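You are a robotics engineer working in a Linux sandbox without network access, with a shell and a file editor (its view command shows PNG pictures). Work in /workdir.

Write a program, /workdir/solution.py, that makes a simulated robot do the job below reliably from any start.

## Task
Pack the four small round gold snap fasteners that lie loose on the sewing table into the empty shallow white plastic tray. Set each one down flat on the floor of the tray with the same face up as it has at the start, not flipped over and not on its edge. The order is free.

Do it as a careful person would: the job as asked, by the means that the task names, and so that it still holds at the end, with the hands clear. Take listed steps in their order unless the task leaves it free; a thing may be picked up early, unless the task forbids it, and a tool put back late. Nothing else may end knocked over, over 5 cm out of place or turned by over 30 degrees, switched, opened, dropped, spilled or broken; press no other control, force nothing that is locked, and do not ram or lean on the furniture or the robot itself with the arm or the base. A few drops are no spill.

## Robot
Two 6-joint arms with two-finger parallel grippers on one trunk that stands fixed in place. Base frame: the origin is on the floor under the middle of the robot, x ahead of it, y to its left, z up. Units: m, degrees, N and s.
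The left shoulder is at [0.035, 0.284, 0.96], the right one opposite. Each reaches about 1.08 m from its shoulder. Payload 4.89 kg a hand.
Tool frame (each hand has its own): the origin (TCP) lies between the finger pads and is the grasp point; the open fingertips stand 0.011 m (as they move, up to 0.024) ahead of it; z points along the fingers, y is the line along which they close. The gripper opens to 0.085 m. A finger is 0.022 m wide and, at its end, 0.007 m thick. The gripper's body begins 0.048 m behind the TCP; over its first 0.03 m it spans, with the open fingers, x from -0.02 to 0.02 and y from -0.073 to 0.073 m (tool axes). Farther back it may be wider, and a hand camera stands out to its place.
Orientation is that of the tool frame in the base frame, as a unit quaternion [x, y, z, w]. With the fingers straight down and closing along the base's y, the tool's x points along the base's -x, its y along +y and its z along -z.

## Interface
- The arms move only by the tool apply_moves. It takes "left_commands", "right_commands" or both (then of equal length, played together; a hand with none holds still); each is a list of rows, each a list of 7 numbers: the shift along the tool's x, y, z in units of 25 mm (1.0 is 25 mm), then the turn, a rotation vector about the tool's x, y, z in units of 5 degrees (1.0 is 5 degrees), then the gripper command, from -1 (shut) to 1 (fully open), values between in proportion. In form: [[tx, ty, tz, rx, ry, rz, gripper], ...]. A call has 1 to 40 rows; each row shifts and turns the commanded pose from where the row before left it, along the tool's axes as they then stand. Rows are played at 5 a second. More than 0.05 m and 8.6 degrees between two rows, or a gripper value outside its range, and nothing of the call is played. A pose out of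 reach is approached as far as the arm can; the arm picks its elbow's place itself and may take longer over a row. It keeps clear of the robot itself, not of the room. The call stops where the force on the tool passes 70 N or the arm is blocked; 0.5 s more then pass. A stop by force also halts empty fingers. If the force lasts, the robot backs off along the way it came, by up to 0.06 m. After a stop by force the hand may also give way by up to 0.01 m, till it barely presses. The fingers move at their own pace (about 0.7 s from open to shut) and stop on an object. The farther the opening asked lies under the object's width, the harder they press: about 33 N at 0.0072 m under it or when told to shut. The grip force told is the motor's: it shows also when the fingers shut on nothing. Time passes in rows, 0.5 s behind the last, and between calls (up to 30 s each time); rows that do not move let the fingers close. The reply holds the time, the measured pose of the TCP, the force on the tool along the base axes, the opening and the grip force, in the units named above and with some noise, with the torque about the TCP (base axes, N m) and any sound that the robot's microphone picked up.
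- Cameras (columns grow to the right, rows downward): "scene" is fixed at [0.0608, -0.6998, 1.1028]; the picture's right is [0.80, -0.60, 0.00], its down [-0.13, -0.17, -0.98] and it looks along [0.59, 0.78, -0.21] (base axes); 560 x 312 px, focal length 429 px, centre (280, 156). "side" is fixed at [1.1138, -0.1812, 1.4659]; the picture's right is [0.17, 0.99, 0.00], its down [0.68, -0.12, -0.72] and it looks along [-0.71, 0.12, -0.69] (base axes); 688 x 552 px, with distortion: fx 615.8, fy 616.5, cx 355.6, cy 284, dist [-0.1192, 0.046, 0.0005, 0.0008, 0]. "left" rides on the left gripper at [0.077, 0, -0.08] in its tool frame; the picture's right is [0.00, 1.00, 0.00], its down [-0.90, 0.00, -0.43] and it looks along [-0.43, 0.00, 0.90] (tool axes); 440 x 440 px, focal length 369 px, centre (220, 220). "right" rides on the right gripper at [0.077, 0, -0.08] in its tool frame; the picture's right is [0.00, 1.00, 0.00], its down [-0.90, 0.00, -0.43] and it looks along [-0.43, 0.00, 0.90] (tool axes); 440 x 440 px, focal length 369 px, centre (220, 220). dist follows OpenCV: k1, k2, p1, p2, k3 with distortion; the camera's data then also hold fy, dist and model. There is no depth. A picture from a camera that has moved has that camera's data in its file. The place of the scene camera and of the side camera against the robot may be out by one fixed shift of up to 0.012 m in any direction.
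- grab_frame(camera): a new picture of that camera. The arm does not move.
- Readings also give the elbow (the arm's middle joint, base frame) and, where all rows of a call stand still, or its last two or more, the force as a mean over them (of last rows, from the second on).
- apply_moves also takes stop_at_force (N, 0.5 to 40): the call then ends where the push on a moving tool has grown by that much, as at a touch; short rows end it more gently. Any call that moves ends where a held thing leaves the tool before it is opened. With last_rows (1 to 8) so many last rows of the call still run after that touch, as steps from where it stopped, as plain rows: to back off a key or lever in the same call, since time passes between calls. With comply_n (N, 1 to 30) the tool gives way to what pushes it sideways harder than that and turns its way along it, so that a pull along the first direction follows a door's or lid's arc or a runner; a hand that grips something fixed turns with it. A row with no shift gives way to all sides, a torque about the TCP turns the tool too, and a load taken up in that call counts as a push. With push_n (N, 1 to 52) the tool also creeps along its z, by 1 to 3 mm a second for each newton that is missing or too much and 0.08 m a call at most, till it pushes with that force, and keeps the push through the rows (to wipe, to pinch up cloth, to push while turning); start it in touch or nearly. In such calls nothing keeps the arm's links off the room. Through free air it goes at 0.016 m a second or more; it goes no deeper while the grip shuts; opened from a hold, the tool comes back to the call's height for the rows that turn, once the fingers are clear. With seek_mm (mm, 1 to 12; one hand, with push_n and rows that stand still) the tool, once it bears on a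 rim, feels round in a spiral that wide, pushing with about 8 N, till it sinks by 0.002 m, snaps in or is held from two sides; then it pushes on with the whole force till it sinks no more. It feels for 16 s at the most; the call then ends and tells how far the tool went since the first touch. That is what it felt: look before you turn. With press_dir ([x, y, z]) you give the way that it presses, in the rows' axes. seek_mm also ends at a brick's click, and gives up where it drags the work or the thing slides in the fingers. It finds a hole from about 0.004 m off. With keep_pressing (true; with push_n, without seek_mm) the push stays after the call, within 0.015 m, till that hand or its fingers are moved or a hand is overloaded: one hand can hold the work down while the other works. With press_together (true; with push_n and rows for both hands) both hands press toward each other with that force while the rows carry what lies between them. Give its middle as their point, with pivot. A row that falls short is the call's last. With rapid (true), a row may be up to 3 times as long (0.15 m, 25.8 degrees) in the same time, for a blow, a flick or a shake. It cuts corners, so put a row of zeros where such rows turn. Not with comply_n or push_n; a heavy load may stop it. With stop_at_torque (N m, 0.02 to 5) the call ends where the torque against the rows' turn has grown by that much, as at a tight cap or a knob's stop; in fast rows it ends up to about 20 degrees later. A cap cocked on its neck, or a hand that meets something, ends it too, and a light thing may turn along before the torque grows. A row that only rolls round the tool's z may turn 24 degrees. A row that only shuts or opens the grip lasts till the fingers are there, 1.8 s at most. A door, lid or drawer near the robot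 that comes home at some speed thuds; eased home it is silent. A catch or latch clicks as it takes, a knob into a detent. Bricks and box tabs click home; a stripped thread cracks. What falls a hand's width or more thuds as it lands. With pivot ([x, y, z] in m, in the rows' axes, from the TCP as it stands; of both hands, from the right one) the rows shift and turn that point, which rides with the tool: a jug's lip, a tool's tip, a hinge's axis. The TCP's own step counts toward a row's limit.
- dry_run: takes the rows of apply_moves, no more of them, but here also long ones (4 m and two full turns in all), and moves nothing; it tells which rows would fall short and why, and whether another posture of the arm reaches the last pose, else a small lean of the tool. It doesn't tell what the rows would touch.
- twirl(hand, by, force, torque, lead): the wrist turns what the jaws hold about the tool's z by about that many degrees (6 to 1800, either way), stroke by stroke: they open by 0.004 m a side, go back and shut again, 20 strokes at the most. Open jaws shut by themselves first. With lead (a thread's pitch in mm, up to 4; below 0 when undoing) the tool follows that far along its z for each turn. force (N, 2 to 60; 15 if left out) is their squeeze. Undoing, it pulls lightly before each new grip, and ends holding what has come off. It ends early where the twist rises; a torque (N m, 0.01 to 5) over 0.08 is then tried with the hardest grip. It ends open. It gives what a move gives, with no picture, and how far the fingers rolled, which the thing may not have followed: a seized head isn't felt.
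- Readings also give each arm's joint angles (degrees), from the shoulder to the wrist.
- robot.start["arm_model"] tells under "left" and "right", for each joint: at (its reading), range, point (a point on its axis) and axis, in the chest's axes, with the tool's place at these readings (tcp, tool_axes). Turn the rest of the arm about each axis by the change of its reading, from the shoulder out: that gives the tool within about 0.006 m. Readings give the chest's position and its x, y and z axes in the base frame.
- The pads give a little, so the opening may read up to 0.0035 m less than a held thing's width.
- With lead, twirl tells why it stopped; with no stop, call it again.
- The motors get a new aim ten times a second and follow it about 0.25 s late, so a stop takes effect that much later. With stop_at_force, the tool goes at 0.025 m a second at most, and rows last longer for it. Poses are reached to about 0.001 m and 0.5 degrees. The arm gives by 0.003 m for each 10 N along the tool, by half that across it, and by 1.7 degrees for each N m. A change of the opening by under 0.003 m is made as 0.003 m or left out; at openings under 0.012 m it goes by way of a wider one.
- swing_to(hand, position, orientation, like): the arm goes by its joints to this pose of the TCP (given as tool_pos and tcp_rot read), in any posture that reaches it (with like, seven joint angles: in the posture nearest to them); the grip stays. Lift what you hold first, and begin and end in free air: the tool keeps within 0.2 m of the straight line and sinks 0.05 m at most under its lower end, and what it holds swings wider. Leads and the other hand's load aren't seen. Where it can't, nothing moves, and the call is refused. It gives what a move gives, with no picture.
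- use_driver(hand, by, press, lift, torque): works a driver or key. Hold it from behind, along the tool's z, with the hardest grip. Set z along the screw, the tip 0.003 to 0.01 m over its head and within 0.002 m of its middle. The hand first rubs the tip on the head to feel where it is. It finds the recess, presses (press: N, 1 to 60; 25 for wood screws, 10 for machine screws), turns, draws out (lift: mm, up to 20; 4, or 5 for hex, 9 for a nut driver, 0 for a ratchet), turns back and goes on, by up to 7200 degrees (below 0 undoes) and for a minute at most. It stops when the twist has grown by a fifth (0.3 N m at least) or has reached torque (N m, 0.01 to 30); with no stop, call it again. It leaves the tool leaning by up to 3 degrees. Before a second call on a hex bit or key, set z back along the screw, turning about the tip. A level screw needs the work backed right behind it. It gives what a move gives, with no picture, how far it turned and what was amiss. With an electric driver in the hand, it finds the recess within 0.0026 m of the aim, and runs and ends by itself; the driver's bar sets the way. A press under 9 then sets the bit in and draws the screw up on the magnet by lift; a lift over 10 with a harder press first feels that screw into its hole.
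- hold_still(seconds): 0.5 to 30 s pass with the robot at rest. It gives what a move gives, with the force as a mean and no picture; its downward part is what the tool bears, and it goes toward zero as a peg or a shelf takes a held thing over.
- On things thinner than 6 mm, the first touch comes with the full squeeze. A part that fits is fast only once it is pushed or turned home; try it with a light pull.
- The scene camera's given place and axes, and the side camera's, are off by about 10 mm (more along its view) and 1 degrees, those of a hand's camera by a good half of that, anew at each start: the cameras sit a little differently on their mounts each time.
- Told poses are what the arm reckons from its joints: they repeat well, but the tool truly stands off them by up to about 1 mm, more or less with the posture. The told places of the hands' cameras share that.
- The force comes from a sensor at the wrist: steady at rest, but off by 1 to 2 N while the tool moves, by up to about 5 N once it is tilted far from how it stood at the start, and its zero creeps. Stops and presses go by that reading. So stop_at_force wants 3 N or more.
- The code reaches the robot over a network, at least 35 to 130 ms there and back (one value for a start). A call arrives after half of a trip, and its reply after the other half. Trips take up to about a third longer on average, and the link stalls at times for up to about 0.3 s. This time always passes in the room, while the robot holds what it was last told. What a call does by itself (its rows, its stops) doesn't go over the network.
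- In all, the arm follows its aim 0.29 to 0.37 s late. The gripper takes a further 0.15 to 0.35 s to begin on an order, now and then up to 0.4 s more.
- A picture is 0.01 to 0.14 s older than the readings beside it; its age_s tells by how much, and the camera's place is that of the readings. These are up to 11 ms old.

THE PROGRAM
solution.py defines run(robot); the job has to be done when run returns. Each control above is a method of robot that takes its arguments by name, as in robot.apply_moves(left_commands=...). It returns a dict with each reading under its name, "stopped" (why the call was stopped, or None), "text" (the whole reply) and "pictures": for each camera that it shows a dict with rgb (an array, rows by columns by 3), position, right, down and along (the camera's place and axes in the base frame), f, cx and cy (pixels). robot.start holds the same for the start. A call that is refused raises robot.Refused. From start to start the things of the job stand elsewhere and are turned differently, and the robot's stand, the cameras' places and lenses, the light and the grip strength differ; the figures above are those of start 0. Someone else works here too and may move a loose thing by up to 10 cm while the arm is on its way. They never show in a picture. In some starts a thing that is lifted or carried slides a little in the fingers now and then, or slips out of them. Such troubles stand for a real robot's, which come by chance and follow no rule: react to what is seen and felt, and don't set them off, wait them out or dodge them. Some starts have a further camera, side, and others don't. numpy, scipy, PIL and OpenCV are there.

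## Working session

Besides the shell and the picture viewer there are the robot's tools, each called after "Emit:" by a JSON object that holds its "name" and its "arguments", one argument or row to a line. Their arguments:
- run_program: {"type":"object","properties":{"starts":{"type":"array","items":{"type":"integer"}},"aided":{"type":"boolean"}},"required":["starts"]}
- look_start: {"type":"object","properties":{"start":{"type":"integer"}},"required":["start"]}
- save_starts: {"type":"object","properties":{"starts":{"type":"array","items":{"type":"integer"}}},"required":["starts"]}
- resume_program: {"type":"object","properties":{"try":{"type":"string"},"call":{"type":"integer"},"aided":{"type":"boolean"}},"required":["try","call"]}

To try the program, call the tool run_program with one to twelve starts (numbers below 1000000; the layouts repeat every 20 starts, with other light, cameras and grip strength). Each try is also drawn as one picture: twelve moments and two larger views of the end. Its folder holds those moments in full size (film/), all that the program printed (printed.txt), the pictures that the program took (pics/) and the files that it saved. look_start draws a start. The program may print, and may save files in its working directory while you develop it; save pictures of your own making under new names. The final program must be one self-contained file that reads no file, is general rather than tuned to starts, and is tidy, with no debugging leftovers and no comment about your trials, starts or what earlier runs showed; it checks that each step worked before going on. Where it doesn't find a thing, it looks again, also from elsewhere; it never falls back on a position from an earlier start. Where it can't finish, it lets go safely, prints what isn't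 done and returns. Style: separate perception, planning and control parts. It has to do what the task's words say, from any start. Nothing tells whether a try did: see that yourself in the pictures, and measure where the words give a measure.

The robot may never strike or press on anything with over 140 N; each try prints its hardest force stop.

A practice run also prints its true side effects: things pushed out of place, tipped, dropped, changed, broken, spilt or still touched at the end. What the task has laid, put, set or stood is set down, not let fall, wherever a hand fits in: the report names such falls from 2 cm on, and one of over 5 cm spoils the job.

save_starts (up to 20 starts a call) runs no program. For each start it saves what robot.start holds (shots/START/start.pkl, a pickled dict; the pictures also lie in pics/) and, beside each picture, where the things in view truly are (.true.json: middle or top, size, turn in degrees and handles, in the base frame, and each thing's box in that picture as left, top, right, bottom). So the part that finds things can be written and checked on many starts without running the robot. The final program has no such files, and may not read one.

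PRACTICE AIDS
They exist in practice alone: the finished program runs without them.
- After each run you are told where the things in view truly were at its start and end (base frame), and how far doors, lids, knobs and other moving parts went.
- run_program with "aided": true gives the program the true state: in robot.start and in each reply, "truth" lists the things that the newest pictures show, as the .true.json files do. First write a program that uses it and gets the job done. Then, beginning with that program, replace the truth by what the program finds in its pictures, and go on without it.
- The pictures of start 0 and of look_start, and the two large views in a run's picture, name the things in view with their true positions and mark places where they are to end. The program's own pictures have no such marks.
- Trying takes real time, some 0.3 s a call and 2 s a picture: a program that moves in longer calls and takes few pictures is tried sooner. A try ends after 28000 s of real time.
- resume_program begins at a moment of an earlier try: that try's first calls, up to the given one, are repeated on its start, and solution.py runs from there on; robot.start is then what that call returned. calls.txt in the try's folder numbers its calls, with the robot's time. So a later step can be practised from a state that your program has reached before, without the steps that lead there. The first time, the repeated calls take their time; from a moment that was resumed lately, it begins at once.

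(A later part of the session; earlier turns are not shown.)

```bash
cd /workdir && cat dev/core.py | sed -n 1,420p
```

```text
"""Pack four gold snap fasteners into a white tray, each flat and with its first face up.

Perception finds the table, the tray and the snaps in the hand cameras' pictures.
Planning picks the arm, the grasp and the place. Control moves the arms.
The job at the end joins the three and checks every step. Units: m, degrees, N.
"""
from dataclasses import dataclass
from itertools import combinations
from typing import Optional

import cv2
import numpy as np
from scipy.optimize import least_squares
from scipy.spatial.transform import Rotation

# The things of the job.
SNAP_COUNT = 4
SNAP_RADIUS = 0.0075
SNAP_HEIGHT = 0.005
SNAP_PROFILE = ((0.0075, 0.0), (0.0075, 0.0012), (0.004, 0.0033), (0.004, 0.005))  # radius, height
RIM_HEIGHT = 0.001                       # height of a lying snap's outline
STUD_UP, STUD_DOWN, ON_EDGE = "stud up", "stud down", "on its edge"
TRAY_HALF = np.array([0.085, 0.055])     # half length and half width at the rim
TRAY_HEIGHT = 0.035
TRAY_FLOOR = 0.004
TRAY_WALL = 0.006                        # the wall with its slope, seen from above
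SAFE_DEPTH = 0.275                       # farther from the table's front edge stand tall machines

# The robot.
SIDES = {"left": 1.0, "right": -1.0}
FULL_GAP = 0.085
TIP = 0.024                              # nearly shut fingertips stand this far ahead of the TCP
FINGER_HALF_WIDTH = 0.011
FINGER_END = 0.008                       # a finger's thickness at its end ...
FINGER_ROOT = 0.022                      # ... and as far up as the tray is high
REACH = 0.875                            # from the arm's first axis, fingers pointing down
SURVEY_PLACES = np.array([[0.50, 0.08, 1.10], [0.47, 0.30, 1.10], [0.50, 0.52, 1.10]])  # left hand
PARK_PLACE = SURVEY_PLACES[-1]

# Openings, and heights of the fingertips over the table.
PICK_GAP = 0.030
RELEASE_GAP = 0.024
CARRY_HEIGHT = TRAY_HEIGHT + 0.011
CLOSE_HEIGHT = 0.048
TRAVEL_HEIGHT = 0.13
OVERVIEW_HEIGHT = 0.17
TOUCH_FORCE = 4.0

# How far the hand may lean at the table with its camera rising, and with its camera sinking.
LEAN_UP, LEAN_DOWN = 58.0, -36.0


def turn2(yaw):
    """The 2 x 2 matrix of a turn in the table's plane."""
    c, s = np.cos(np.radians(yaw)), np.sin(np.radians(yaw))
    return np.array([[c, -s], [s, c]])


def heading(yaw):
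    """The unit vector of the table's plane at this angle."""
    return turn2(yaw)[:, 0]


def at_height(xy, z):
    """Points of the plane, set at the height z."""
    xy = np.asarray(xy, float)
    return np.concatenate([xy, np.broadcast_to(z, xy.shape[:-1])[..., None]], axis=-1)


def distance(a, b):
    return np.linalg.norm(np.asarray(a) - np.asarray(b), axis=-1)


def box_distance(local, half):
    """How far points lie outside a centred rectangle (below zero: inside)."""
    over = np.abs(local) - half
    return np.linalg.norm(np.maximum(over, 0), axis=-1) + np.minimum(over.max(axis=-1), 0)


def square_grid(half, step):
    """Offsets (rows x columns x 2) that cover a square round the origin."""
    ticks = np.arange(-round(half / step), round(half / step) + 1) * step
    return np.stack(np.meshgrid(ticks, ticks, indexing="ij"), axis=-1)


def circle(count):
    angles = np.linspace(0, 2 * np.pi, count, endpoint=False)
    return np.column_stack([np.cos(angles), np.sin(angles)])


# ======================================================================================
# Perception: cameras
# ======================================================================================

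class View:
    """One picture of a hand camera, with the geometry that ties it to the base frame."""

    def __init__(self, picture, mount, tips, turn, gap):
        self.mount = mount
        self.told_place = np.array(picture["position"], float)
        self.told_axes = np.array([picture[key] for key in ("right", "down", "along")], float)
        self.focal = float(picture["f"])
        self.centre = np.array([picture["cx"], picture["cy"]], float) - 0.5
        self.finger_corners = tips + turn.apply([[FINGER_HALF_WIDTH, 0, 0],
                                                 [-FINGER_HALF_WIDTH, -gap / 2, 0],
                                                 [-FINGER_HALF_WIDTH, gap / 2, 0]])
        rgb = np.asarray(picture["rgb"], np.float32)
        self.size = np.array(rgb.shape[1::-1])
        red, self.green, self.blue = cv2.split(np.log(cv2.GaussianBlur(rgb, (0, 0), 0.7) + 8))
        yellow = 2 * self.green - red - self.blue
        self.yellow = yellow - np.median(yellow)    # high on gold; near zero on wood, white and grey
        self.warm = red - self.blue                 # high on wood; low on white and grey
        hue_fits = (red > self.green) & (red < self.green + 0.9)
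        self.gold = (np.clip((self.yellow - 0.17) / 0.24, 0, 1) * hue_fits).astype(np.float32)
        self.wood_warm = np.percentile(self.warm, 80)
        self.wood = ((self.warm > self.wood_warm - 0.28) & (np.abs(self.yellow) < 0.17)).astype(np.float32)

    def pose(self, error=None):
        """The camera's place and axes, set right by the error of its mount."""
        error = self.mount.error if error is None else error
        axes = Rotation.from_rotvec(error[3:]).as_matrix() @ self.told_axes
        return self.told_place + error[:3] @ self.told_axes, axes

    def project(self, points, error=None):
        place, axes = self.pose(error)
        local = (points - place) @ axes.T
        return self.centre + self.focal * local[..., :2] / np.maximum(local[..., 2:], 1e-3)

    def on_plane(self, pixels, z):
        """Where the rays through these pixels meet the level plane at the height z."""
        place, axes = self.pose()
        rays = at_height((np.asarray(pixels, float) - self.centre) / self.focal, 1.0) @ axes
        return place[:2] + rays[..., :2] * (z - place[2]) / np.minimum(rays[..., 2:], -1e-3)

    def frames(self, pixels):
        return np.all((pixels >= 0) & (pixels <= self.size - 1), axis=-1)

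    def shows(self, pixels):
        """Whether these pixels lie in the picture and clear of the fingers."""
        margin = 6 if self.mount.known else 22
        top, left, right = self.project(self.finger_corners)
        between = (pixels[..., 0] > left[0] + margin) & (pixels[..., 0] < right[0] - margin)
        return self.frames(pixels) & ((pixels[..., 1] < top[1] - margin) | between)

    def sample(self, channel, points):
        """A channel's values at a two-dimensional array of points."""
        pixels = self.project(points).astype(np.float32)
        return cv2.remap(channel, pixels, None, cv2.INTER_LINEAR, borderMode=cv2.BORDER_REPLICATE)


class Mount:
    """How far a hand camera sits off its told pose, learnt from a snap seen from several sides."""

    SPREAD = np.array([0.009] * 3 + [np.radians(0.5)] * 3)
    PIXEL_NOISE = 0.6

    def __init__(self):
        self.error = np.zeros(6)
        self.tracks = []

    @property
    def known(self):
        return bool(self.tracks)

    def learn(self, track):
        """Add the sightings of one resting snap; False if they don't agree with each other."""
        error, misfit = self._solve(self.tracks + [track])
        if misfit > 2.5 or np.abs(error / self.SPREAD).max() > 4:
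            return False
        self.error = error
        self.tracks.append(track)
        return True

    def refit(self):
        if self.known:
            self.error, _ = self._solve(self.tracks)

    def _solve(self, tracks):
        def residuals(x):
            misses = [(seen.view.project(at_height(xy, seen.z), x[:6]) - seen.pixel) / self.PIXEL_NOISE
                      for xy, track in zip(x[6:].reshape(-1, 2), tracks) for seen in track]
            return np.concatenate([x[:6] / self.SPREAD] + misses)

        fit = least_squares(residuals, np.concatenate([self.error] + [t[-1].xy for t in tracks]), x_scale=0.005)
        return fit.x[:6], np.abs(fit.fun[6:]).max() * self.PIXEL_NOISE


# ======================================================================================
# Perception: the table
# ======================================================================================

class Table:
    """The table top: its height, its front edge and where it is bare."""

    STEP = 0.004
    GRID = square_grid(0.72, STEP)[105:255] + [0.64, 0.0]

    def __init__(self, views):
        top = min(view.told_place[2] for view in views) - 0.15
        rough = max(np.arange(top - 0.35, top, 0.005), key=lambda z: self._agreement(views, z))
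        self.z = float(max(rough + np.linspace(-0.004, 0.004, 5), key=lambda z: self._agreement(views, z)))
        self.felt = False
        bare = np.any([self._wood(view, self.z) for view in views], axis=0).astype(np.uint8)
        bare = cv2.morphologyEx(bare, cv2.MORPH_CLOSE, np.ones((3, 3)))
        bare = cv2.morphologyEx(bare, cv2.MORPH_OPEN, np.ones((7, 7)))
        self.edge = self._front_edge(bare)
        bare = cv2.morphologyEx(bare, cv2.MORPH_CLOSE, np.ones((7, 7)))
        self.room = cv2.distanceTransform(np.pad(bare, 1), cv2.DIST_L2, 5)[1:-1, 1:-1] * self.STEP

    def depth(self, xy):
        """How far points lie behind the front edge."""
        return xy[..., 0] - np.polyval(self.edge, xy[..., 1])

    def _wood(self, view, z):
        points = at_height(self.GRID, z)
        return (view.sample(view.wood, points) > 0.5) & view.shows(view.project(points))

    def _agreement(self, views, z):
        """How well each camera's pictures of the wood grain cover each other at this level."""
        maps = []
        for view in views:
            light = view.sample(view.green, at_height(self.GRID, z))
            grain = np.clip(light - cv2.GaussianBlur(light, (0, 0), 3), -0.06, 0.06)
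            maps.append((view.mount, grain, self._wood(view, z)))
        return sum(np.corrcoef(a[ok_a & ok_b], b[ok_a & ok_b])[0, 1]
                   for (mount_a, a, ok_a), (mount_b, b, ok_b) in combinations(maps, 2)
                   if mount_a is mount_b and (ok_a & ok_b).sum() > 400)

    def _front_edge(self, bare):
        columns = np.flatnonzero(bare.sum(axis=0) > 25)
        x, y = self.GRID[bare[:, columns].argmax(axis=0), columns].T
        return least_squares(lambda line: np.polyval(line, y) - x, [0.0, np.median(x)],
                             loss="cauchy", f_scale=0.01).x


# ======================================================================================
# Perception: the tray
# ======================================================================================

@dataclass
class Tray:
    xy: np.ndarray
    yaw: float
    seen: float = 0.0           # share of its outline that was in view
    support: float = 0.0        # share of that which lay on an edge
    weakest: float = 0.0        # the same for the side that fitted worst

    def local(self, xy):
        return (np.asarray(xy) - self.xy) @ turn2(self.yaw)

    def world(self, local):
        return self.xy + np.asarray(local) @ turn2(self.yaw).T

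    def outside(self, xy):
        return box_distance(self.local(xy), TRAY_HALF)

    def holds(self, xy):
        return bool(self.outside(xy) < 0)

    @property
    def merit(self):
        return self.seen * self.support ** 2


def tray_outline(view, tray, table_z):
    """Points on the tray's outline as this camera sees it, their outward directions and sides.

    On a side whose outer wall faces the camera the outline is the wall's foot, else its rim.
    """
    camera = tray.local(view.pose()[0][:2])
    points, normals, sides = [], [], []
    for side, (axis, sign) in enumerate(((0, -1), (0, 1), (1, -1), (1, 1))):
        along = np.arange(0.013 - TRAY_HALF[1 - axis], TRAY_HALF[1 - axis] - 0.012, 0.004)
        foot = sign * camera[axis] > TRAY_HALF[axis] + 0.02
        local = np.zeros((len(along), 2))
        local[:, 1 - axis] = along
        local[:, axis] = sign * (TRAY_HALF[axis] - 0.003 * foot)
        points.append(at_height(tray.world(local), table_z + (0.002 if foot else TRAY_HEIGHT - 0.001)))
        normals.append(np.tile(sign * turn2(tray.yaw)[:, axis], (len(along), 1)))
        sides.append(np.full(len(along), side))
    return np.concatenate(points), np.concatenate(normals), np.concatenate(sides)


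def fit_tray(view, tray, table_z):
    """Pull a guess of the tray onto the white-to-wood edges near it."""
    not_white = view.warm - 0.2 * view.blue
    tolerance = 0.004 if view.mount.known else 0.007
    for span in (0.022, 0.014, 0.009, 0.008, 0.008):
        points, normals, sides = tray_outline(view, tray, table_z)
        shifts = np.arange(-span - 0.002, span + 0.0021, 0.001)
        lines = points[:, None] + at_height(normals, 0.0)[:, None] * shifts[None, :, None]
        profile, free = view.sample(not_white, lines), view.shows(view.project(lines))
        rise = (profile[:, 4:] - profile[:, :-4]) * free[:, 4:] * free[:, :-4]
        shown = free[:, len(shifts) // 2 - 4] & free[:, len(shifts) // 2 + 4]
        edge = shown & (rise.max(axis=1) > 0.15)
        if edge.sum() < 8:
            return Tray(tray.xy, tray.yaw)
        miss = shifts[2:-2][rise.argmax(axis=1)]
        arms = points[:, :2] - tray.xy
        design = np.column_stack([normals, arms[:, 0] * normals[:, 1] - arms[:, 1] * normals[:, 0]])
        move = least_squares(lambda x: np.append((design @ x - miss)[edge], x * [0.1, 0.1, 0.01]),
                             np.zeros(3), loss="soft_l1", f_scale=0.001, x_scale=[1, 1, 15]).x
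        fits = edge & (np.abs(design @ move - miss) < tolerance)
        by_side = [fits[shown & (sides == side)].mean() for side in range(4) if shown[sides == side].sum() > 6]
        tray = Tray(tray.xy + move[:2], tray.yaw + np.degrees(move[2]),
                    shown.mean(), fits.sum() / shown.sum(), min(by_side, default=0.0))
    return tray


def find_tray(view, table_z):
    """The best fit of the tray to a large white patch of the picture, or None."""
    rows, columns = np.indices(view.warm.shape)
    white = (view.shows(np.stack([columns, rows], axis=-1))
             & (view.warm < view.wood_warm - 0.33) & (view.warm > -0.2) & (np.abs(view.yellow + 0.05) < 0.22)
             & (view.blue > np.median(view.blue[view.warm >= view.wood_warm]) + 0.4))
    white = cv2.morphologyEx(white.astype(np.uint8), cv2.MORPH_OPEN, np.ones((5, 5)))
    fits = []
    for outline in cv2.findContours(white, cv2.RETR_EXTERNAL, cv2.CHAIN_APPROX_SIMPLE)[0]:
        plan = view.on_plane(outline[:, 0], table_z + 0.7 * TRAY_HEIGHT).astype(np.float32)
        if len(plan) < 4 or not 0.2 < cv2.contourArea(plan) / (4 * TRAY_HALF.prod()) < 1.8:
            continue
        middle, size, angle = cv2.minAreaRect(plan * 1000)
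        for yaw, extent in ((angle, size), (angle + 90, size[::-1])):
            slack = TRAY_HALF - np.array(extent) / 2000
            for shift in {tuple(slack * (slack > 0.008) * (a, b)) for a in (-1, 1) for b in (-1, 1)}:
                fits.append(fit_tray(view, Tray(np.array(middle) / 1000 + turn2(yaw) @ shift, yaw), table_z))
    return max((fit for fit in fits if fit.support > 0.55), key=lambda fit: fit.merit, default=None)


# ======================================================================================
# Perception: the snaps
# ======================================================================================

@dataclass(eq=False)
class Sighting:
    """A snap in one picture."""
    view: View
    pixel: np.ndarray
    table: Table
    height: float       # of its outline over the table
    cover: float        # its gold area, as a share of a lying snap's

    @property
    def z(self):
        return self.table.z + self.height

    @property
    def xy(self):
        return self.view.on_plane(self.pixel, self.z)

    @property
    def whole(self):
        return self.cover > 0.7


def filled_gold(view):
    """The picture's gold with the glints in it filled up, and the outline of each patch."""
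    gold = view.gold.copy()
    outlines = cv2.findContours((gold > 0.5).astype(np.uint8), cv2.RETR_EXTERNAL, cv2.CHAIN_APPROX_SIMPLE)[0]
    outlines = [cv2.convexHull(outline) for outline in outlines if cv2.contourArea(outline) >= 8]
    inner = np.zeros_like(gold)
    for outline in outlines:
        cv2.fillConvexPoly(inner, outline, 1.0)
    return np.maximum(gold, cv2.erode(inner, np.ones((3, 3)))), outlines


def find_snaps(view, table, tray):
    """The small gold patches of a picture that lie on the wood or in the tray."""
    step = 0.0005
    disc = (np.linalg.norm(square_grid(SNAP_RADIUS, step), axis=-1) <= SNAP_RADIUS).astype(np.float32)
    gold, outlines = filled_gold(view)
    found = []
    for outline in outlines:
        middle = view.on_plane(outline[:, 0].mean(axis=0), table.z)
        in_tray = tray is not None and tray.holds(middle)
        height = RIM_HEIGHT + TRAY_FLOOR * in_tray
        around = at_height(middle + 0.016 * circle(24), table.z)[None]
        on_wood = view.sample(view.warm, around)[view.shows(view.project(around))] > view.wood_warm - 0.45
        by_tray = tray is not None and tray.outside(middle) < 0.04
        if table.depth(middle) < -0.02 or distance(middle, view.told_place[:2]) > 0.55:
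            continue
        if not by_tray and on_wood.sum() < max(4, 0.5 * on_wood.size):
            continue
        own = cv2.dilate(cv2.fillConvexPoly(np.zeros_like(gold), outline, 1.0), np.ones((3, 3)))
        points = at_height(middle + square_grid(0.03, step), table.z + height)
        patch = view.sample(gold * own, points) * view.frames(view.project(points))
        count = max(1, round(patch.sum() / disc.sum() - 0.15))
        for _ in range(count if count <= 2 else 0):
            best = np.unravel_index(cv2.filter2D(patch, -1, disc).argmax(), patch.shape)
            near = distance(points, points[best]) < SNAP_RADIUS * (1.6 if count == 1 else 1.1)
            cover = patch[near].sum() / disc.sum()
            if cover > 0.2:
                pixel = view.project(np.average(points[near], axis=0, weights=patch[near]))
                found.append(Sighting(view, pixel, table, height, float(cover)))
            patch[near] = 0
    return found


@dataclass
class Attitude:
    """How a snap lies."""
    face: str
    xy: np.ndarray
    stud_yaw: float     # for a snap on its edge: the way its stud points
    misfit: float       # share of its outline that this doesn't explain
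    relief: float


def snap_silhouette(view, middle, axis, corner, size):
    """The share of each pixel of a square window that a snap in this pose covers."""
    zoom = 4
    across = np.linalg.svd(axis[None])[2][1:]
    rings = [view.project(middle + (height - SNAP_HEIGHT / 2) * axis + radius * circle(20) @ across)
             for radius, height in SNAP_PROFILE]
    image = np.zeros((size * zoom, size * zoom), np.float32)
    for part in (rings[:3], rings[2:]):
        points = np.round(((np.concatenate(part) - corner + 0.5) * zoom - 0.5) * 16).astype(np.int32)
        cv2.fillConvexPoly(image, cv2.convexHull(points), 1.0, shift=4)
    return cv2.GaussianBlur(cv2.resize(image, (size, size), interpolation=cv2.INTER_AREA), (0, 0), 0.8)
```

```bash
cd /workdir && cat dev/core.py | sed -n 420,760p
```

```text
def centroid(image):
    moments = cv2.moments(image)
    return np.array([moments["m10"], moments["m01"]]) / max(moments["m00"], 1e-9)


def match_outline(seen, gold, axis, lift):
    """Lay a snap with this axis, its middle lift over the surface, on a sighting: its place and the misfit."""
    view, size = seen.view, 56
    z = seen.z - RIM_HEIGHT + lift
    corner = seen.pixel - (size - 1) / 2
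    actual = cv2.getRectSubPix(gold, (size, size), tuple(map(float, seen.pixel)))
    pixel = seen.pixel
    model = snap_silhouette(view, at_height(view.on_plane(pixel, z), z), axis, corner, size)
    pixel = pixel + (size - 1) / 2 - centroid(model)
    model = snap_silhouette(view, at_height(view.on_plane(pixel, z), z), axis, corner, size)
    return view.on_plane(pixel, z), np.abs(model - actual).sum() / actual.sum()


def face_relief(seen):
    """How uneven the shading of a lying snap is: the stud's side shows steps, the back is plain."""
    offsets = square_grid(0.0055, 0.0004)
    inside = np.linalg.norm(offsets, axis=-1) <= 0.0055
    light = seen.view.sample(seen.view.green, at_height(seen.xy + offsets, seen.z))[inside]
    u, v = offsets[inside].T / 0.0055
    smooth = np.column_stack([np.ones_like(u), u, v, u * u, u * v, v * v])
    return float(np.std(light - smooth @ np.linalg.lstsq(smooth, light, rcond=None)[0]))


def find_attitude(sightings):
    """The attitude that explains close sightings of one snap best."""
    golds = [filled_gold(seen.view)[0] for seen in sightings]
    relief = float(np.mean([face_relief(seen) for seen in sightings]))

    def trial(face, axis, lift, stud_yaw=0.0):
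        places, misfits = zip(*(match_outline(seen, gold, np.array(axis, float), lift)
                                for seen, gold in zip(sightings, golds)))
        return Attitude(face, np.mean(places, axis=0), stud_yaw, float(np.mean(misfits)), relief)

    if relief > 0.025:
        lying = trial(STUD_UP, [0, 0, 1], SNAP_HEIGHT / 2)
    else:
        lying = trial(STUD_DOWN, [0, 0, -1], SNAP_HEIGHT / 2)
    standing = [trial(ON_EDGE, [*heading(yaw), 0], SNAP_RADIUS, yaw) for yaw in np.arange(-180, 180, 6.0)]
    return min([lying] + standing, key=lambda attitude: attitude.misfit)


# ======================================================================================
# Perception: what is known of the scene
# ======================================================================================

@dataclass(eq=False)
class Snap:
    """One of the snaps, followed from picture to picture."""
    seen: Sighting
    located: bool = True            # False while it is held or missing
    first_face: Optional[str] = None
    fallen: bool = False            # slipped out since it was last set down
    packed: bool = False            # seen from close by to lie right in the tray
    setbacks: int = 0

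    @property
    def xy(self):
        return self.seen.xy


class Scene:
    def __init__(self, views):
        self.table = Table(views)
        self.tray = None
        self.snaps = []
        self.note_survey(views)

    @property
    def located(self):
        return [snap for snap in self.snaps if snap.located]

    def others(self, snap):
        return [other.xy for other in self.located if other is not snap]

    def surface(self, xy):
        return self.table.z + TRAY_FLOOR * self.tray.holds(xy)

    def note_survey(self, views):
        trays = [tray for tray in (find_tray(view, self.table.z) for view in views) if tray]
        self.tray = max(trays, key=lambda tray: tray.merit, default=self.tray)
        for view in views:
            self.note(view)

    def note(self, view, held=None):
        """Update the snaps from a picture: those seen again, those gone and those new."""
        found = find_snaps(view, self.table, self.tray)
        if held:
            found = [seen for seen in found if view.shows(seen.pixel - [0, -25])]
        unseen = self.located
        for gap, snap, seen in sorted(((distance(snap.xy, seen.xy), snap, seen)
                                       for snap in unseen for seen in found), key=lambda pair: pair[0]):
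            exact = view.mount.known and snap.seen.view.mount.known and self.table.felt
            if snap in unseen and seen in found and gap < (0.014 if exact else 0.03):
                unseen.remove(snap)
                found.remove(seen)
                if seen.whole or not snap.seen.whole or self.in_plain_view(view, seen.xy):
                    snap.packed &= bool(gap < 0.006 or not exact) and seen.whole
                    snap.seen = seen
        for snap in unseen:
            if self.in_plain_view(view, snap.xy):
                snap.located = snap.packed = False
        for seen in found:
            missing = [snap for snap in self.snaps if not snap.located and snap is not held]
            if missing:
                snap = min(missing, key=lambda snap: (not snap.fallen, distance(snap.xy, seen.xy)))
                snap.seen, snap.located = seen, True
            else:
                self.snaps.append(Snap(seen))

    def in_plain_view(self, view, xy):
        """Whether neither the frame, the fingers nor the tray's walls hide anything round this place."""
        pixels = view.project(at_height(xy + 0.011 * circle(8), self.table.z))
        if self.tray is None or not view.shows(pixels).all():
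            return bool(view.shows(pixels).all())
        levels = self.table.z + np.linspace(TRAY_FLOOR, TRAY_HEIGHT, 3)
        inside = np.array([self.tray.outside(view.on_plane(pixels, z)) < 0 for z in levels])
        return bool(np.all(inside == self.tray.holds(xy)))


# ======================================================================================
# Planning
# ======================================================================================

@dataclass
class Spot:
    """Where the fingertips come down, with the hand's turn (0: closing along the base's y) and lean."""
    xy: np.ndarray
    yaw: float
    lean: float = 0.0
    room: float = np.inf


YAWS = np.arange(-90.0, 90.1, 7.5)


def room_for_fingers(xy, yaw, gap, tray, others):
    """For each place, the least clearance of the opened fingers from the tray's walls and other snaps."""
    xy, axes = np.atleast_2d(xy), turn2(yaw)
    root = gap / 2 + FINGER_ROOT
    ring = np.array([(a * FINGER_HALF_WIDTH, b * root) for a in (-1, 1) for b in np.linspace(-1, 1, 9)])
    outside = tray.outside(xy[:, None] + ring @ axes.T)
    room = np.where(tray.outside(xy) < 0, -outside.max(axis=1) - TRAY_WALL, outside.min(axis=1))
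    for other in others:
        apart = box_distance((other - xy) @ axes, [FINGER_HALF_WIDTH, gap / 2 + FINGER_END])
        room = np.minimum(room, apart - SNAP_RADIUS)
    return room


def plan_grasp(xy, yaws, tray, others, failed_yaws=()):
    """Of the grasps at these turns, the one with room for the fingers that is best centred and least turned."""
    best, best_merit = None, -np.inf
    for yaw in yaws:
        tried = sum(abs(yaw - failed) < 25 for failed in failed_yaws)
        for shift in (0.0, -0.003, 0.003, -0.006, 0.006):
            place = xy + shift * heading(yaw)
            room = room_for_fingers(place, yaw, PICK_GAP, tray, others)[0]
            merit = min(room, 0.012) - 0.002 * abs(yaw) / 90 - 0.7 * abs(shift) - 0.004 * tried
            if merit > best_merit:
                best, best_merit = Spot(place, yaw, room=room), merit
    return best


def plan_place(tray, others, base):
    """A free spot on the tray's floor within an arm's reach, in two rows of two where that fits."""
    local = square_grid(0.054, 0.003).reshape(-1, 2)
    local = local[np.abs(local[:, 1]) < 0.028]
    places = tray.world(local)
    off_pattern = distance(np.abs(local), [0.027, 0.018])
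    reach = distance(places, base)
    best, best_merit = None, -np.inf
    for yaw in YAWS:
        room = room_for_fingers(places, yaw, RELEASE_GAP, tray, others)
        merit = np.minimum(room, 0.012) - 0.1 * off_pattern - 0.001 * abs(yaw) / 90 + 0.002 * reach
        merit[(reach > REACH) | (room < 0.006)] = -np.inf
        index = merit.argmax()
        if merit[index] > best_merit:
            best, best_merit = Spot(places[index], yaw, room=room[index]), merit[index]
    return best


def free_places(scene, others, from_tray):
    """Places of bare table, well inside its free front part and away from the tray and other snaps."""
    table = scene.table
    places = table.GRID[(table.room > 0.06) & (table.depth(table.GRID) < SAFE_DEPTH - 0.07)]
    places = places[scene.tray.outside(places) > from_tray]
    for other in others:
        places = places[distance(places, other) > 0.06]
    return places


def plan_relay(scene, others, bases):
    """A free spot where one arm can leave a snap for the other."""
    places = free_places(scene, others, 0.04)
    reach = np.max([distance(places, base) for base in bases], axis=0)
    return Spot(places[reach.argmin()], 0.0) if reach.size and reach.min() < REACH else None


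def plan_turning_place(xy, scene, others, base):
    """The place nearest to xy where an arm has room to lean its hand to the left and right."""
    places = free_places(scene, others, 0.17)
    places = places[(distance(places, base) < REACH - 0.12) & (np.abs(places[:, 1] - base[1]) < 0.36)]
    return places[distance(places, xy).argmin()] if len(places) else None


def roomy_yaw(xy, base, lean):
    """The quarter turn at which this lean takes the wrist sideways toward the arm's own plane."""
    toward_plane = 0.7 * base[1] - xy[1]
    return 90.0 if toward_plane * lean > 0 else -90.0


def plan_viewpoint(xy, height, table, base):
    """The place nearest to xy that is within the arm's reach and short of the machines."""
    xy = xy - [max(0.0, table.depth(xy) - SAFE_DEPTH), 0.0]
    reach = REACH - 0.15 * max(0.0, height - CLOSE_HEIGHT)
    return at_height(base + (xy - base) * min(1.0, reach / distance(xy, base)), table.z + height)


def plan_search(scene):
    """Places to look at and the hand's turns there: behind each wall of the tray, then along the table."""
    views = []
    for local in np.array([[1, 0], [-1, 0], [0, 1], [0, -1]]):
        outward = turn2(scene.tray.yaw) @ local
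        views.append((scene.tray.world(local * (TRAY_HALF + 0.01)),
                      min(YAWS, key=lambda yaw: heading(yaw) @ outward)))
    for depth, yaw in ((0.06, 30.0), (0.24, -30.0)):
        for y in np.sign(yaw) * np.linspace(-0.55, 0.55, 7):
            views.append((np.array([np.polyval(scene.table.edge, y) + depth, y]), yaw))
    return views


# ======================================================================================
# Control
# ======================================================================================

def hand_turn(yaw, lean=0.0):
    """The tool's orientation: fingers down, leant about their closing line, turned about the vertical."""
    return Rotation.from_euler("ZY", [yaw, lean], degrees=True) * Rotation.from_quat([0, 1, 0, 0])


class Arm:
    """One arm with its gripper and camera. Places are those of the middle of the fingertips."""

    def __init__(self, robot, side):
        self.robot, self.side = robot, side
        self.reading = robot.start
        self.mount = Mount()
        self.mirror = np.array([1.0, SIDES[side], 1.0])
        first_axis = robot.start["arm_model"][side]["point"][0]
        self.base = (np.array(robot.start["chest position"]) + first_axis)[:2]
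        self.aim, self.aim_turn, self.aim_gap = self.tips, self.turn, self.gap

    @property
    def turn(self):
        return Rotation.from_quat(self.reading[self.side + "_tcp_rot"])

    @property
    def tips(self):
        return np.array(self.reading[self.side + "_tool_pos"]) + self.turn.apply([0, 0, TIP])

    @property
    def overhang(self):
        """How far the lowest corner of the fingertips lies under their middle."""
        return FINGER_HALF_WIDTH * abs(self.aim_turn.apply([1, 0, 0])[2])

    @property
    def gap(self):
        return float(self.reading[self.side + "_finger_gap"])

    @property
    def holding(self):
        return self.aim_gap == 0 and self.gap > 0.0025

    def view(self, reply):
        return View(reply["pictures"][self.side], self.mount, self.tips, self.turn, self.gap)

    def look(self):
        return self.view(self.robot.grab_frame(camera=self.side))

    def move(self, place, turn=None, gap=None, step=0.045):
        """Go along a straight line, starting and ending gently. True if the hand got there."""
        turn = self.aim_turn if turn is None else turn
        angle = np.degrees((self.aim_turn.inv() * turn).magnitude())
        if gap in (None, self.aim_gap) and distance(place, self.aim) < 0.0004 and angle < 0.5:
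            return True
        self.aim_gap = self.aim_gap if gap is None else gap
        count = int(np.ceil(np.pi / 2 * max(distance(place, self.aim) / step, angle / 8, 0.1)))
        shares = (1 - np.cos(np.linspace(0, np.pi, count + 1)[1:])) / 2
        return self._follow(np.array(place, float), turn, np.append(shares, 1.0))

    def rise(self, z, step=0.03):
        """Go straight up to z, unless the hand is that high already."""
        return self.aim[2] >= z - 0.003 or self.move(at_height(self.aim[:2], z), step=step)

    def touch_down(self, z, doubt):
        """Go straight down to a surface expected within doubt of z, briskly and then slowly.

        Returns the height of the fingertips' lowest corner at the touch, or None without one.
        """
        for goal, step in ((z + doubt, 0.005), (z - doubt, 0.0015)):
            count = int(np.ceil((self.aim[2] - self.overhang - goal) / step))
            if count > 0:
                self._follow(at_height(self.aim[:2], goal + self.overhang), self.aim_turn,
                             np.linspace(0, 1, count + 1)[1:], stop_at_force=TOUCH_FORCE)
                if self.reading["stopped"]:
                    return self.tips[2] - self.overhang
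        return None

    def grip(self, gap):
        """Set the opening and wait for the fingers."""
        self.aim_gap = gap
        self._follow(self.aim, self.aim_turn, np.ones(6))

    def _follow(self, place, turn, shares, **options):
        """Play the poses that lie at these shares of the way from the present aim to the new one."""
        swing = (self.aim_turn.inv() * turn).as_rotvec()
        shares = np.append(0.0, shares)
        turns = self.aim_turn * Rotation.from_rotvec(shares[:, None] * swing)
        tcps = self.aim + shares[:, None] * (place - self.aim) - turns.apply([0, 0, TIP])
        rows = np.column_stack([turns[:-1].inv().apply(np.diff(tcps, axis=0)) / 0.025,
                                np.degrees(np.diff(shares)[:, None] * swing) / 5,
                                np.full(len(shares) - 1, np.clip(2 * self.aim_gap / FULL_GAP - 1, -1, 1))])
        for first in range(0, len(rows), 40):
            commands = {self.side + "_commands": rows[first:first + 40].tolist()}
            self.reading = self.robot.apply_moves(**commands, **options)
            if self.reading["stopped"]:
                break
        arrived = not self.reading["stopped"] and distance(self.tips, place) < 0.004
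        self.aim = place if arrived else self.tips
        self.aim_turn = turn if np.degrees((self.turn.inv() * turn).magnitude()) < 1.5 else self.turn
        return arrived


# ======================================================================================
# The job
```

```bash
cd /workdir && cat dev/core.py | sed -n 760,1200p
```

```text
# The job
# ======================================================================================

class Setback(Exception):
    """A step didn't work; the job looks again and goes on from what it sees."""


class Job:
    MAX_ROUNDS = 40
    MAX_SETBACKS = 7        # for one snap

    def __init__(self, robot):
        self.robot = robot
        self.arms = [Arm(robot, side) for side in SIDES]
        self.arm = self.arms[-1]        # the arm at work; the other one is parked
        self.scene = None
        self.held = None
        self.failed_grasps = []

    # ---- moving and looking ----

    def go(self, place, turn=None, gap=None, step=0.045):
        if not self.arm.move(place, turn, gap, step):
            self.check_hold()
            raise Setback("the %s hand didn't get to its aim" % self.arm.side)

    def park(self):
        if self.scene:
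            self.arm.rise(self.scene.table.z + TRAVEL_HEIGHT)
        self.arm.move(PARK_PLACE * self.arm.mirror, hand_turn(0))

    def use(self, arm):
        if arm is not self.arm:
            self.park()
            self.arm = arm

    def nearest_arm(self, xy):
        if distance(xy, self.arm.base) < REACH - 0.08:
            return self.arm
        return min(self.arms, key=lambda arm: distance(xy, arm.base))

    def survey(self):
        """Pictures of the whole table from above; both arms end parked."""
        for arm in self.arms:
            arm.move(PARK_PLACE * arm.mirror, hand_turn(0), FULL_GAP)
        views = []
        for arm in self.arms:
            for place in SURVEY_PLACES[::-1]:
                arm.move(place * arm.mirror)
                views.append(arm.look())
            arm.move(PARK_PLACE * arm.mirror)
        return views

    def view_from(self, xy, height, yaw=0.0):
        """A picture from above xy, reached without sweeping low over the table."""
        arm, table = self.arm, self.scene.table
        place = plan_viewpoint(xy, height + 0.02 * (not table.felt), table, arm.base)
        if not arm.rise(table.z + min(height, CLOSE_HEIGHT if distance(arm.aim[:2], place[:2]) < 0.1 else 0.09)):
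            self.check_hold()
        self.go(place, hand_turn(yaw), None if self.held else PICK_GAP)
        return arm.look()

    def look_at(self, xy, height, yaw=0.0):
        self.scene.note(self.view_from(xy, height, yaw), self.held)

    def look_at_tray(self, height=OVERVIEW_HEIGHT):
        """Measure the tray and see what lies in it, following it if it has been moved."""
        scene = self.scene
        for extra in (0.0, 0.0, 0.06, 0.06):
            view = self.view_from(scene.tray.xy - [0.02, 0.0], height + extra)
            tray = find_tray(view, scene.table.z)
            scene.tray = tray or scene.tray
            if tray and tray.seen > 0.55 and tray.support > 0.8:
                scene.note(view, self.held)
                return
        raise Setback("the tray isn't where it was")

    def sight(self, snap, height, yaw):
        """See a snap again from right above it."""
        before = snap.xy
        view = self.view_from(before, height, yaw)
        self.scene.note(view)
        if snap.seen.view is not view:
            snap.located = snap.packed = False
        if not snap.located or distance(snap.xy, before) > 0.03:
            raise Setback("a snap isn't where it was")
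        return snap.seen

    def search(self, places):
        """Look at these places, with these turns of the hand, until no snap is missing."""
        for xy, yaw in places:
            if len(self.scene.located) >= SNAP_COUNT and not any(
                    snap.fallen and not snap.located for snap in self.scene.snaps):
                return
            self.use(self.nearest_arm(xy))
            self.look_at(xy, TRAVEL_HEIGHT, yaw)

    def examine(self, snap, approach=True):
        """Look at a snap from close by, from more sides if one view leaves a doubt: its attitude."""
        scene, mount = self.scene, self.arm.mount
        track = [self.sight(snap, TRAVEL_HEIGHT, 0.0)] if approach else []
        yaw = plan_grasp(snap.xy, YAWS, scene.tray, scene.others(snap)).yaw if approach else self.yaw()
        close = [self.sight(snap, CLOSE_HEIGHT, yaw)]
        attitude = find_attitude(close)
        if not mount.known or attitude.face != STUD_UP or attitude.misfit > 0.16 or attitude.relief < 0.035:
            turns = [turn for turn in yaw + np.array([-120, -60, 60, 120]) if abs(turn) <= 100]
            close += [self.sight(snap, CLOSE_HEIGHT, turn) for turn in sorted(turns, key=lambda t: abs(t - yaw))[:2]]
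            attitude = find_attitude(close)
        if attitude.face == STUD_UP and approach and all(seen.whole for seen in track + close):
            if not mount.learn(track + close):
                raise Setback("a snap moved while it was looked at")
            attitude = find_attitude(close)
        if snap.first_face is None:
            snap.first_face = STUD_UP if attitude.face == ON_EDGE or snap.fallen else attitude.face
        return attitude

    def yaw(self):
        x, y, _ = self.arm.aim_turn.apply([0, 1, 0])
        return float(np.degrees(np.arctan2(-x, y)))

    # ---- handling ----

    def pick(self, snap, spot, width, grip_height=0.001):
        """Feel for the surface beside a snap, grip it grip_height above that and lift it."""
        arm, scene = self.arm, self.scene
        xy = snap.xy
        self.failed_grasps.append((xy, spot.yaw))
        self.go(at_height(spot.xy, arm.aim[2]), hand_turn(spot.yaw, spot.lean), PICK_GAP)
        surface = scene.surface(xy)
        touch = arm.touch_down(surface, 0.010 if scene.table.felt else 0.035)
        if touch is None or touch > surface + (0.003 if scene.table.felt else 0.03):
            raise Setback("the fingers didn't come down beside the snap")
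        if not spot.lean and (not scene.table.felt or touch < surface - 0.003):
            scene.table.z += touch - surface
            scene.table.felt = True
            for each in self.arms:
                each.mount.refit()
        self.go(arm.aim + [0, 0, grip_height])
        arm.grip(0.0)
        if abs(arm.gap - width) > 0.003:
            arm.grip(PICK_GAP)
            raise Setback("the fingers didn't shut on the snap")
        self.failed_grasps.pop()
        self.held, snap.located, snap.packed = snap, False, False
        arm.rise(scene.table.z + CARRY_HEIGHT + arm.overhang, 0.012)
        self.check_hold()

    def check_hold(self):
        """If the snap has left the fingers, look for it where the hand has just been."""
        if self.held and not self.arm.holding:
            self.held.fallen, self.held = True, None
            self.arm.grip(PICK_GAP)
            here = self.arm.aim[:2]
            self.search([(here, 0.0), (here, 60.0), (here, -60.0)])
            raise Setback("a snap slipped out of the fingers")

    def carry_to(self, spot):
        lift = CARRY_HEIGHT + FINGER_HALF_WIDTH * abs(np.sin(np.radians(spot.lean)))
        self.go(at_height(spot.xy, self.scene.table.z + lift), hand_turn(spot.yaw, spot.lean), step=0.03)
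        self.check_hold()

    def set_down(self):
        """Lower the held snap till it touches the surface under it, let go and lift the hand off."""
        arm, snap = self.arm, self.held
        surface = self.scene.surface(arm.aim[:2])
        touch = arm.touch_down(surface, 0.008)
        self.check_hold()
        if touch is None or touch > surface + 0.010:
            arm.rise(self.scene.table.z + CARRY_HEIGHT)
            raise Setback("the snap didn't come down on the surface")
        arm.grip(RELEASE_GAP)
        self.held, snap.fallen = None, False
        here = arm.aim[:2]
        arm.rise(self.scene.table.z + CLOSE_HEIGHT, 0.015)
        self.scene.note(self.view_from(here, CLOSE_HEIGHT, self.yaw()))
        if not snap.located:
            raise Setback("the snap isn't where it was set down")

    def put_in_tray(self):
        """Carry the held snap over a free spot of the tray, make sure of the tray and set it down."""
        scene = self.scene
        for _ in range(5):
            spot = plan_place(scene.tray, scene.others(self.held), self.arm.base)
            if spot is None:
                return self.hand_on()
            self.carry_to(spot)
            view = self.arm.look()
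            tray = fit_tray(view, scene.tray, scene.table.z)
            if tray.seen < 0.15 or tray.support < 0.7 or tray.weakest < 0.5:
                self.look_at_tray(0.11)
                continue
            scene.tray = tray
            room = room_for_fingers(spot.xy, spot.yaw, RELEASE_GAP, tray, scene.others(self.held))[0]
            if tray.holds(spot.xy) and room > min(spot.room, 0.012) - 0.004:
                return self.set_down()
        raise Setback("no sure spot was found in the tray")

    def hand_on(self):
        """Leave the held snap on the table where the other arm reaches it."""
        spot = plan_relay(self.scene, self.scene.others(self.held), [arm.base for arm in self.arms])
        if spot is None:
            raise Setback("neither the tray nor a free spot is in reach")
        self.carry_to(spot)
        self.set_down()

    def grasp(self, snap, attitude, yaws=YAWS):
        failed = [yaw for xy, yaw in self.failed_grasps if distance(xy, snap.xy) < 0.015]
        return plan_grasp(attitude.xy, yaws, self.scene.tray, self.scene.others(snap), failed)

    def turn_over(self, snap, attitude):
        """Bring a fallen snap a step nearer to its first face: from its back to its edge, from there flat."""
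        scene, base = self.scene, self.arm.base
        place = plan_turning_place(attitude.xy, scene, scene.others(snap), base)
        if place is None:
            raise Setback("there is no room to turn a snap over")
        if attitude.face == ON_EDGE:
            facing = (attitude.stud_yaw + 90) % 180 - 90
            by_rim = self.grasp(snap, attitude, [facing])
            by_faces = self.grasp(snap, attitude, [facing - 90 if facing > 0 else facing + 90])
            if by_rim.room > min(0.002, by_faces.room):
                self.pick(snap, by_rim, 2 * SNAP_RADIUS, 0.0035)
                stud_ahead = heading(facing) @ heading(attitude.stud_yaw) > 0
                lean = LEAN_DOWN if stud_ahead == (snap.first_face == STUD_UP) else 45.0
                spot = Spot(place, roomy_yaw(place, base, lean), lean)
            else:
                self.pick(snap, by_faces, SNAP_HEIGHT)
                spot = Spot(place, 0.0)
        elif distance(place, attitude.xy) > 0.015:
            self.pick(snap, self.grasp(snap, attitude), 2 * SNAP_RADIUS)
            spot = Spot(place, 0.0)
        else:
            yaw = roomy_yaw(place, base, LEAN_UP)
            corner = FINGER_HALF_WIDTH * np.cos(np.radians(LEAN_UP)) + 0.0007
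            self.pick(snap, Spot(attitude.xy - corner * heading(yaw), yaw, LEAN_UP), 2 * SNAP_RADIUS, 0.0006)
            spot = Spot(place, yaw, LEAN_DOWN)
        if distance(spot.xy, self.arm.aim[:2]) > 0.03:
            self.carry_to(Spot(spot.xy, spot.yaw))
        self.carry_to(spot)
        self.set_down()

    def advance(self, snap):
        """Take one snap a step further: into the tray if it lies right, else toward lying right."""
        scene = self.scene
        attitude = self.examine(snap)
        if attitude.face != snap.first_face:
            return self.turn_over(snap, attitude)
        spot = self.grasp(snap, attitude)
        if scene.tray.holds(snap.xy) and not (snap.fallen and spot.room > 0.003):
            snap.packed = True
            return
        self.pick(snap, spot, 2 * SNAP_RADIUS)
        self.put_in_tray()
        if scene.tray.holds(snap.xy):
            snap.packed = self.examine(snap, approach=False).face == snap.first_face
            self.look_at_tray()

    # ---- the order of work ----

    def arm_for(self, snap):
        """The arm that reaches the snap and has the shortest stretch to it and to the tray."""
        def stretch(arm):
            to_snap, to_tray = distance(snap.xy, arm.base), distance(self.scene.tray.xy, arm.base)
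            return to_snap > REACH - 0.015, max(to_snap, to_tray - 0.02) - 0.04 * (arm is self.arm)
        return min(self.arms, key=stretch)

    def next_snap(self):
        waiting = [snap for snap in self.scene.located if not snap.packed and snap.setbacks < self.MAX_SETBACKS]
        return min(waiting, default=None, key=lambda snap: (
            snap.setbacks // 3, not (snap.seen.whole or snap.fallen), self.arm_for(snap) is not self.arm,
            -self.scene.tray.outside(snap.xy)))

    def packed_count(self):
        return sum(snap.packed for snap in self.scene.snaps)

    def look_everywhere(self):
        self.park()
        self.scene.note_survey(self.survey())
        if self.scene.tray:
            self.search(plan_search(self.scene))

    def let_go(self):
        """Set a snap that is still held down on whatever lies under the hand."""
        if self.held:
            if self.arm.holding:
                self.arm.touch_down(self.scene.table.z, 0.008)
            self.arm.grip(RELEASE_GAP)
            self.held = None

    def work(self):
        searches = 0
        for _ in range(self.MAX_ROUNDS):
            if self.packed_count() >= SNAP_COUNT:
                return
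            snap = self.next_snap() if self.scene.tray else None
            try:
                if snap:
                    self.use(self.arm_for(snap))
                    self.advance(snap)
                elif searches < 3:
                    searches += 1
                    self.look_everywhere()
                else:
                    return
            except (Setback, self.robot.Refused) as setback:
                print("Setback:", setback)
                self.let_go()
                if snap:
                    snap.setbacks += 1

    def run(self):
        first_views = [arm.view(self.robot.start) for arm in self.arms]
        self.scene = Scene(first_views + self.survey())
        self.work()
        self.park()
        missing = SNAP_COUNT - self.packed_count()
        print("All snaps lie in the tray." if missing <= 0 else "Not done: %d snaps aren't packed." % missing)


def run(robot):
    Job(robot).run()
```

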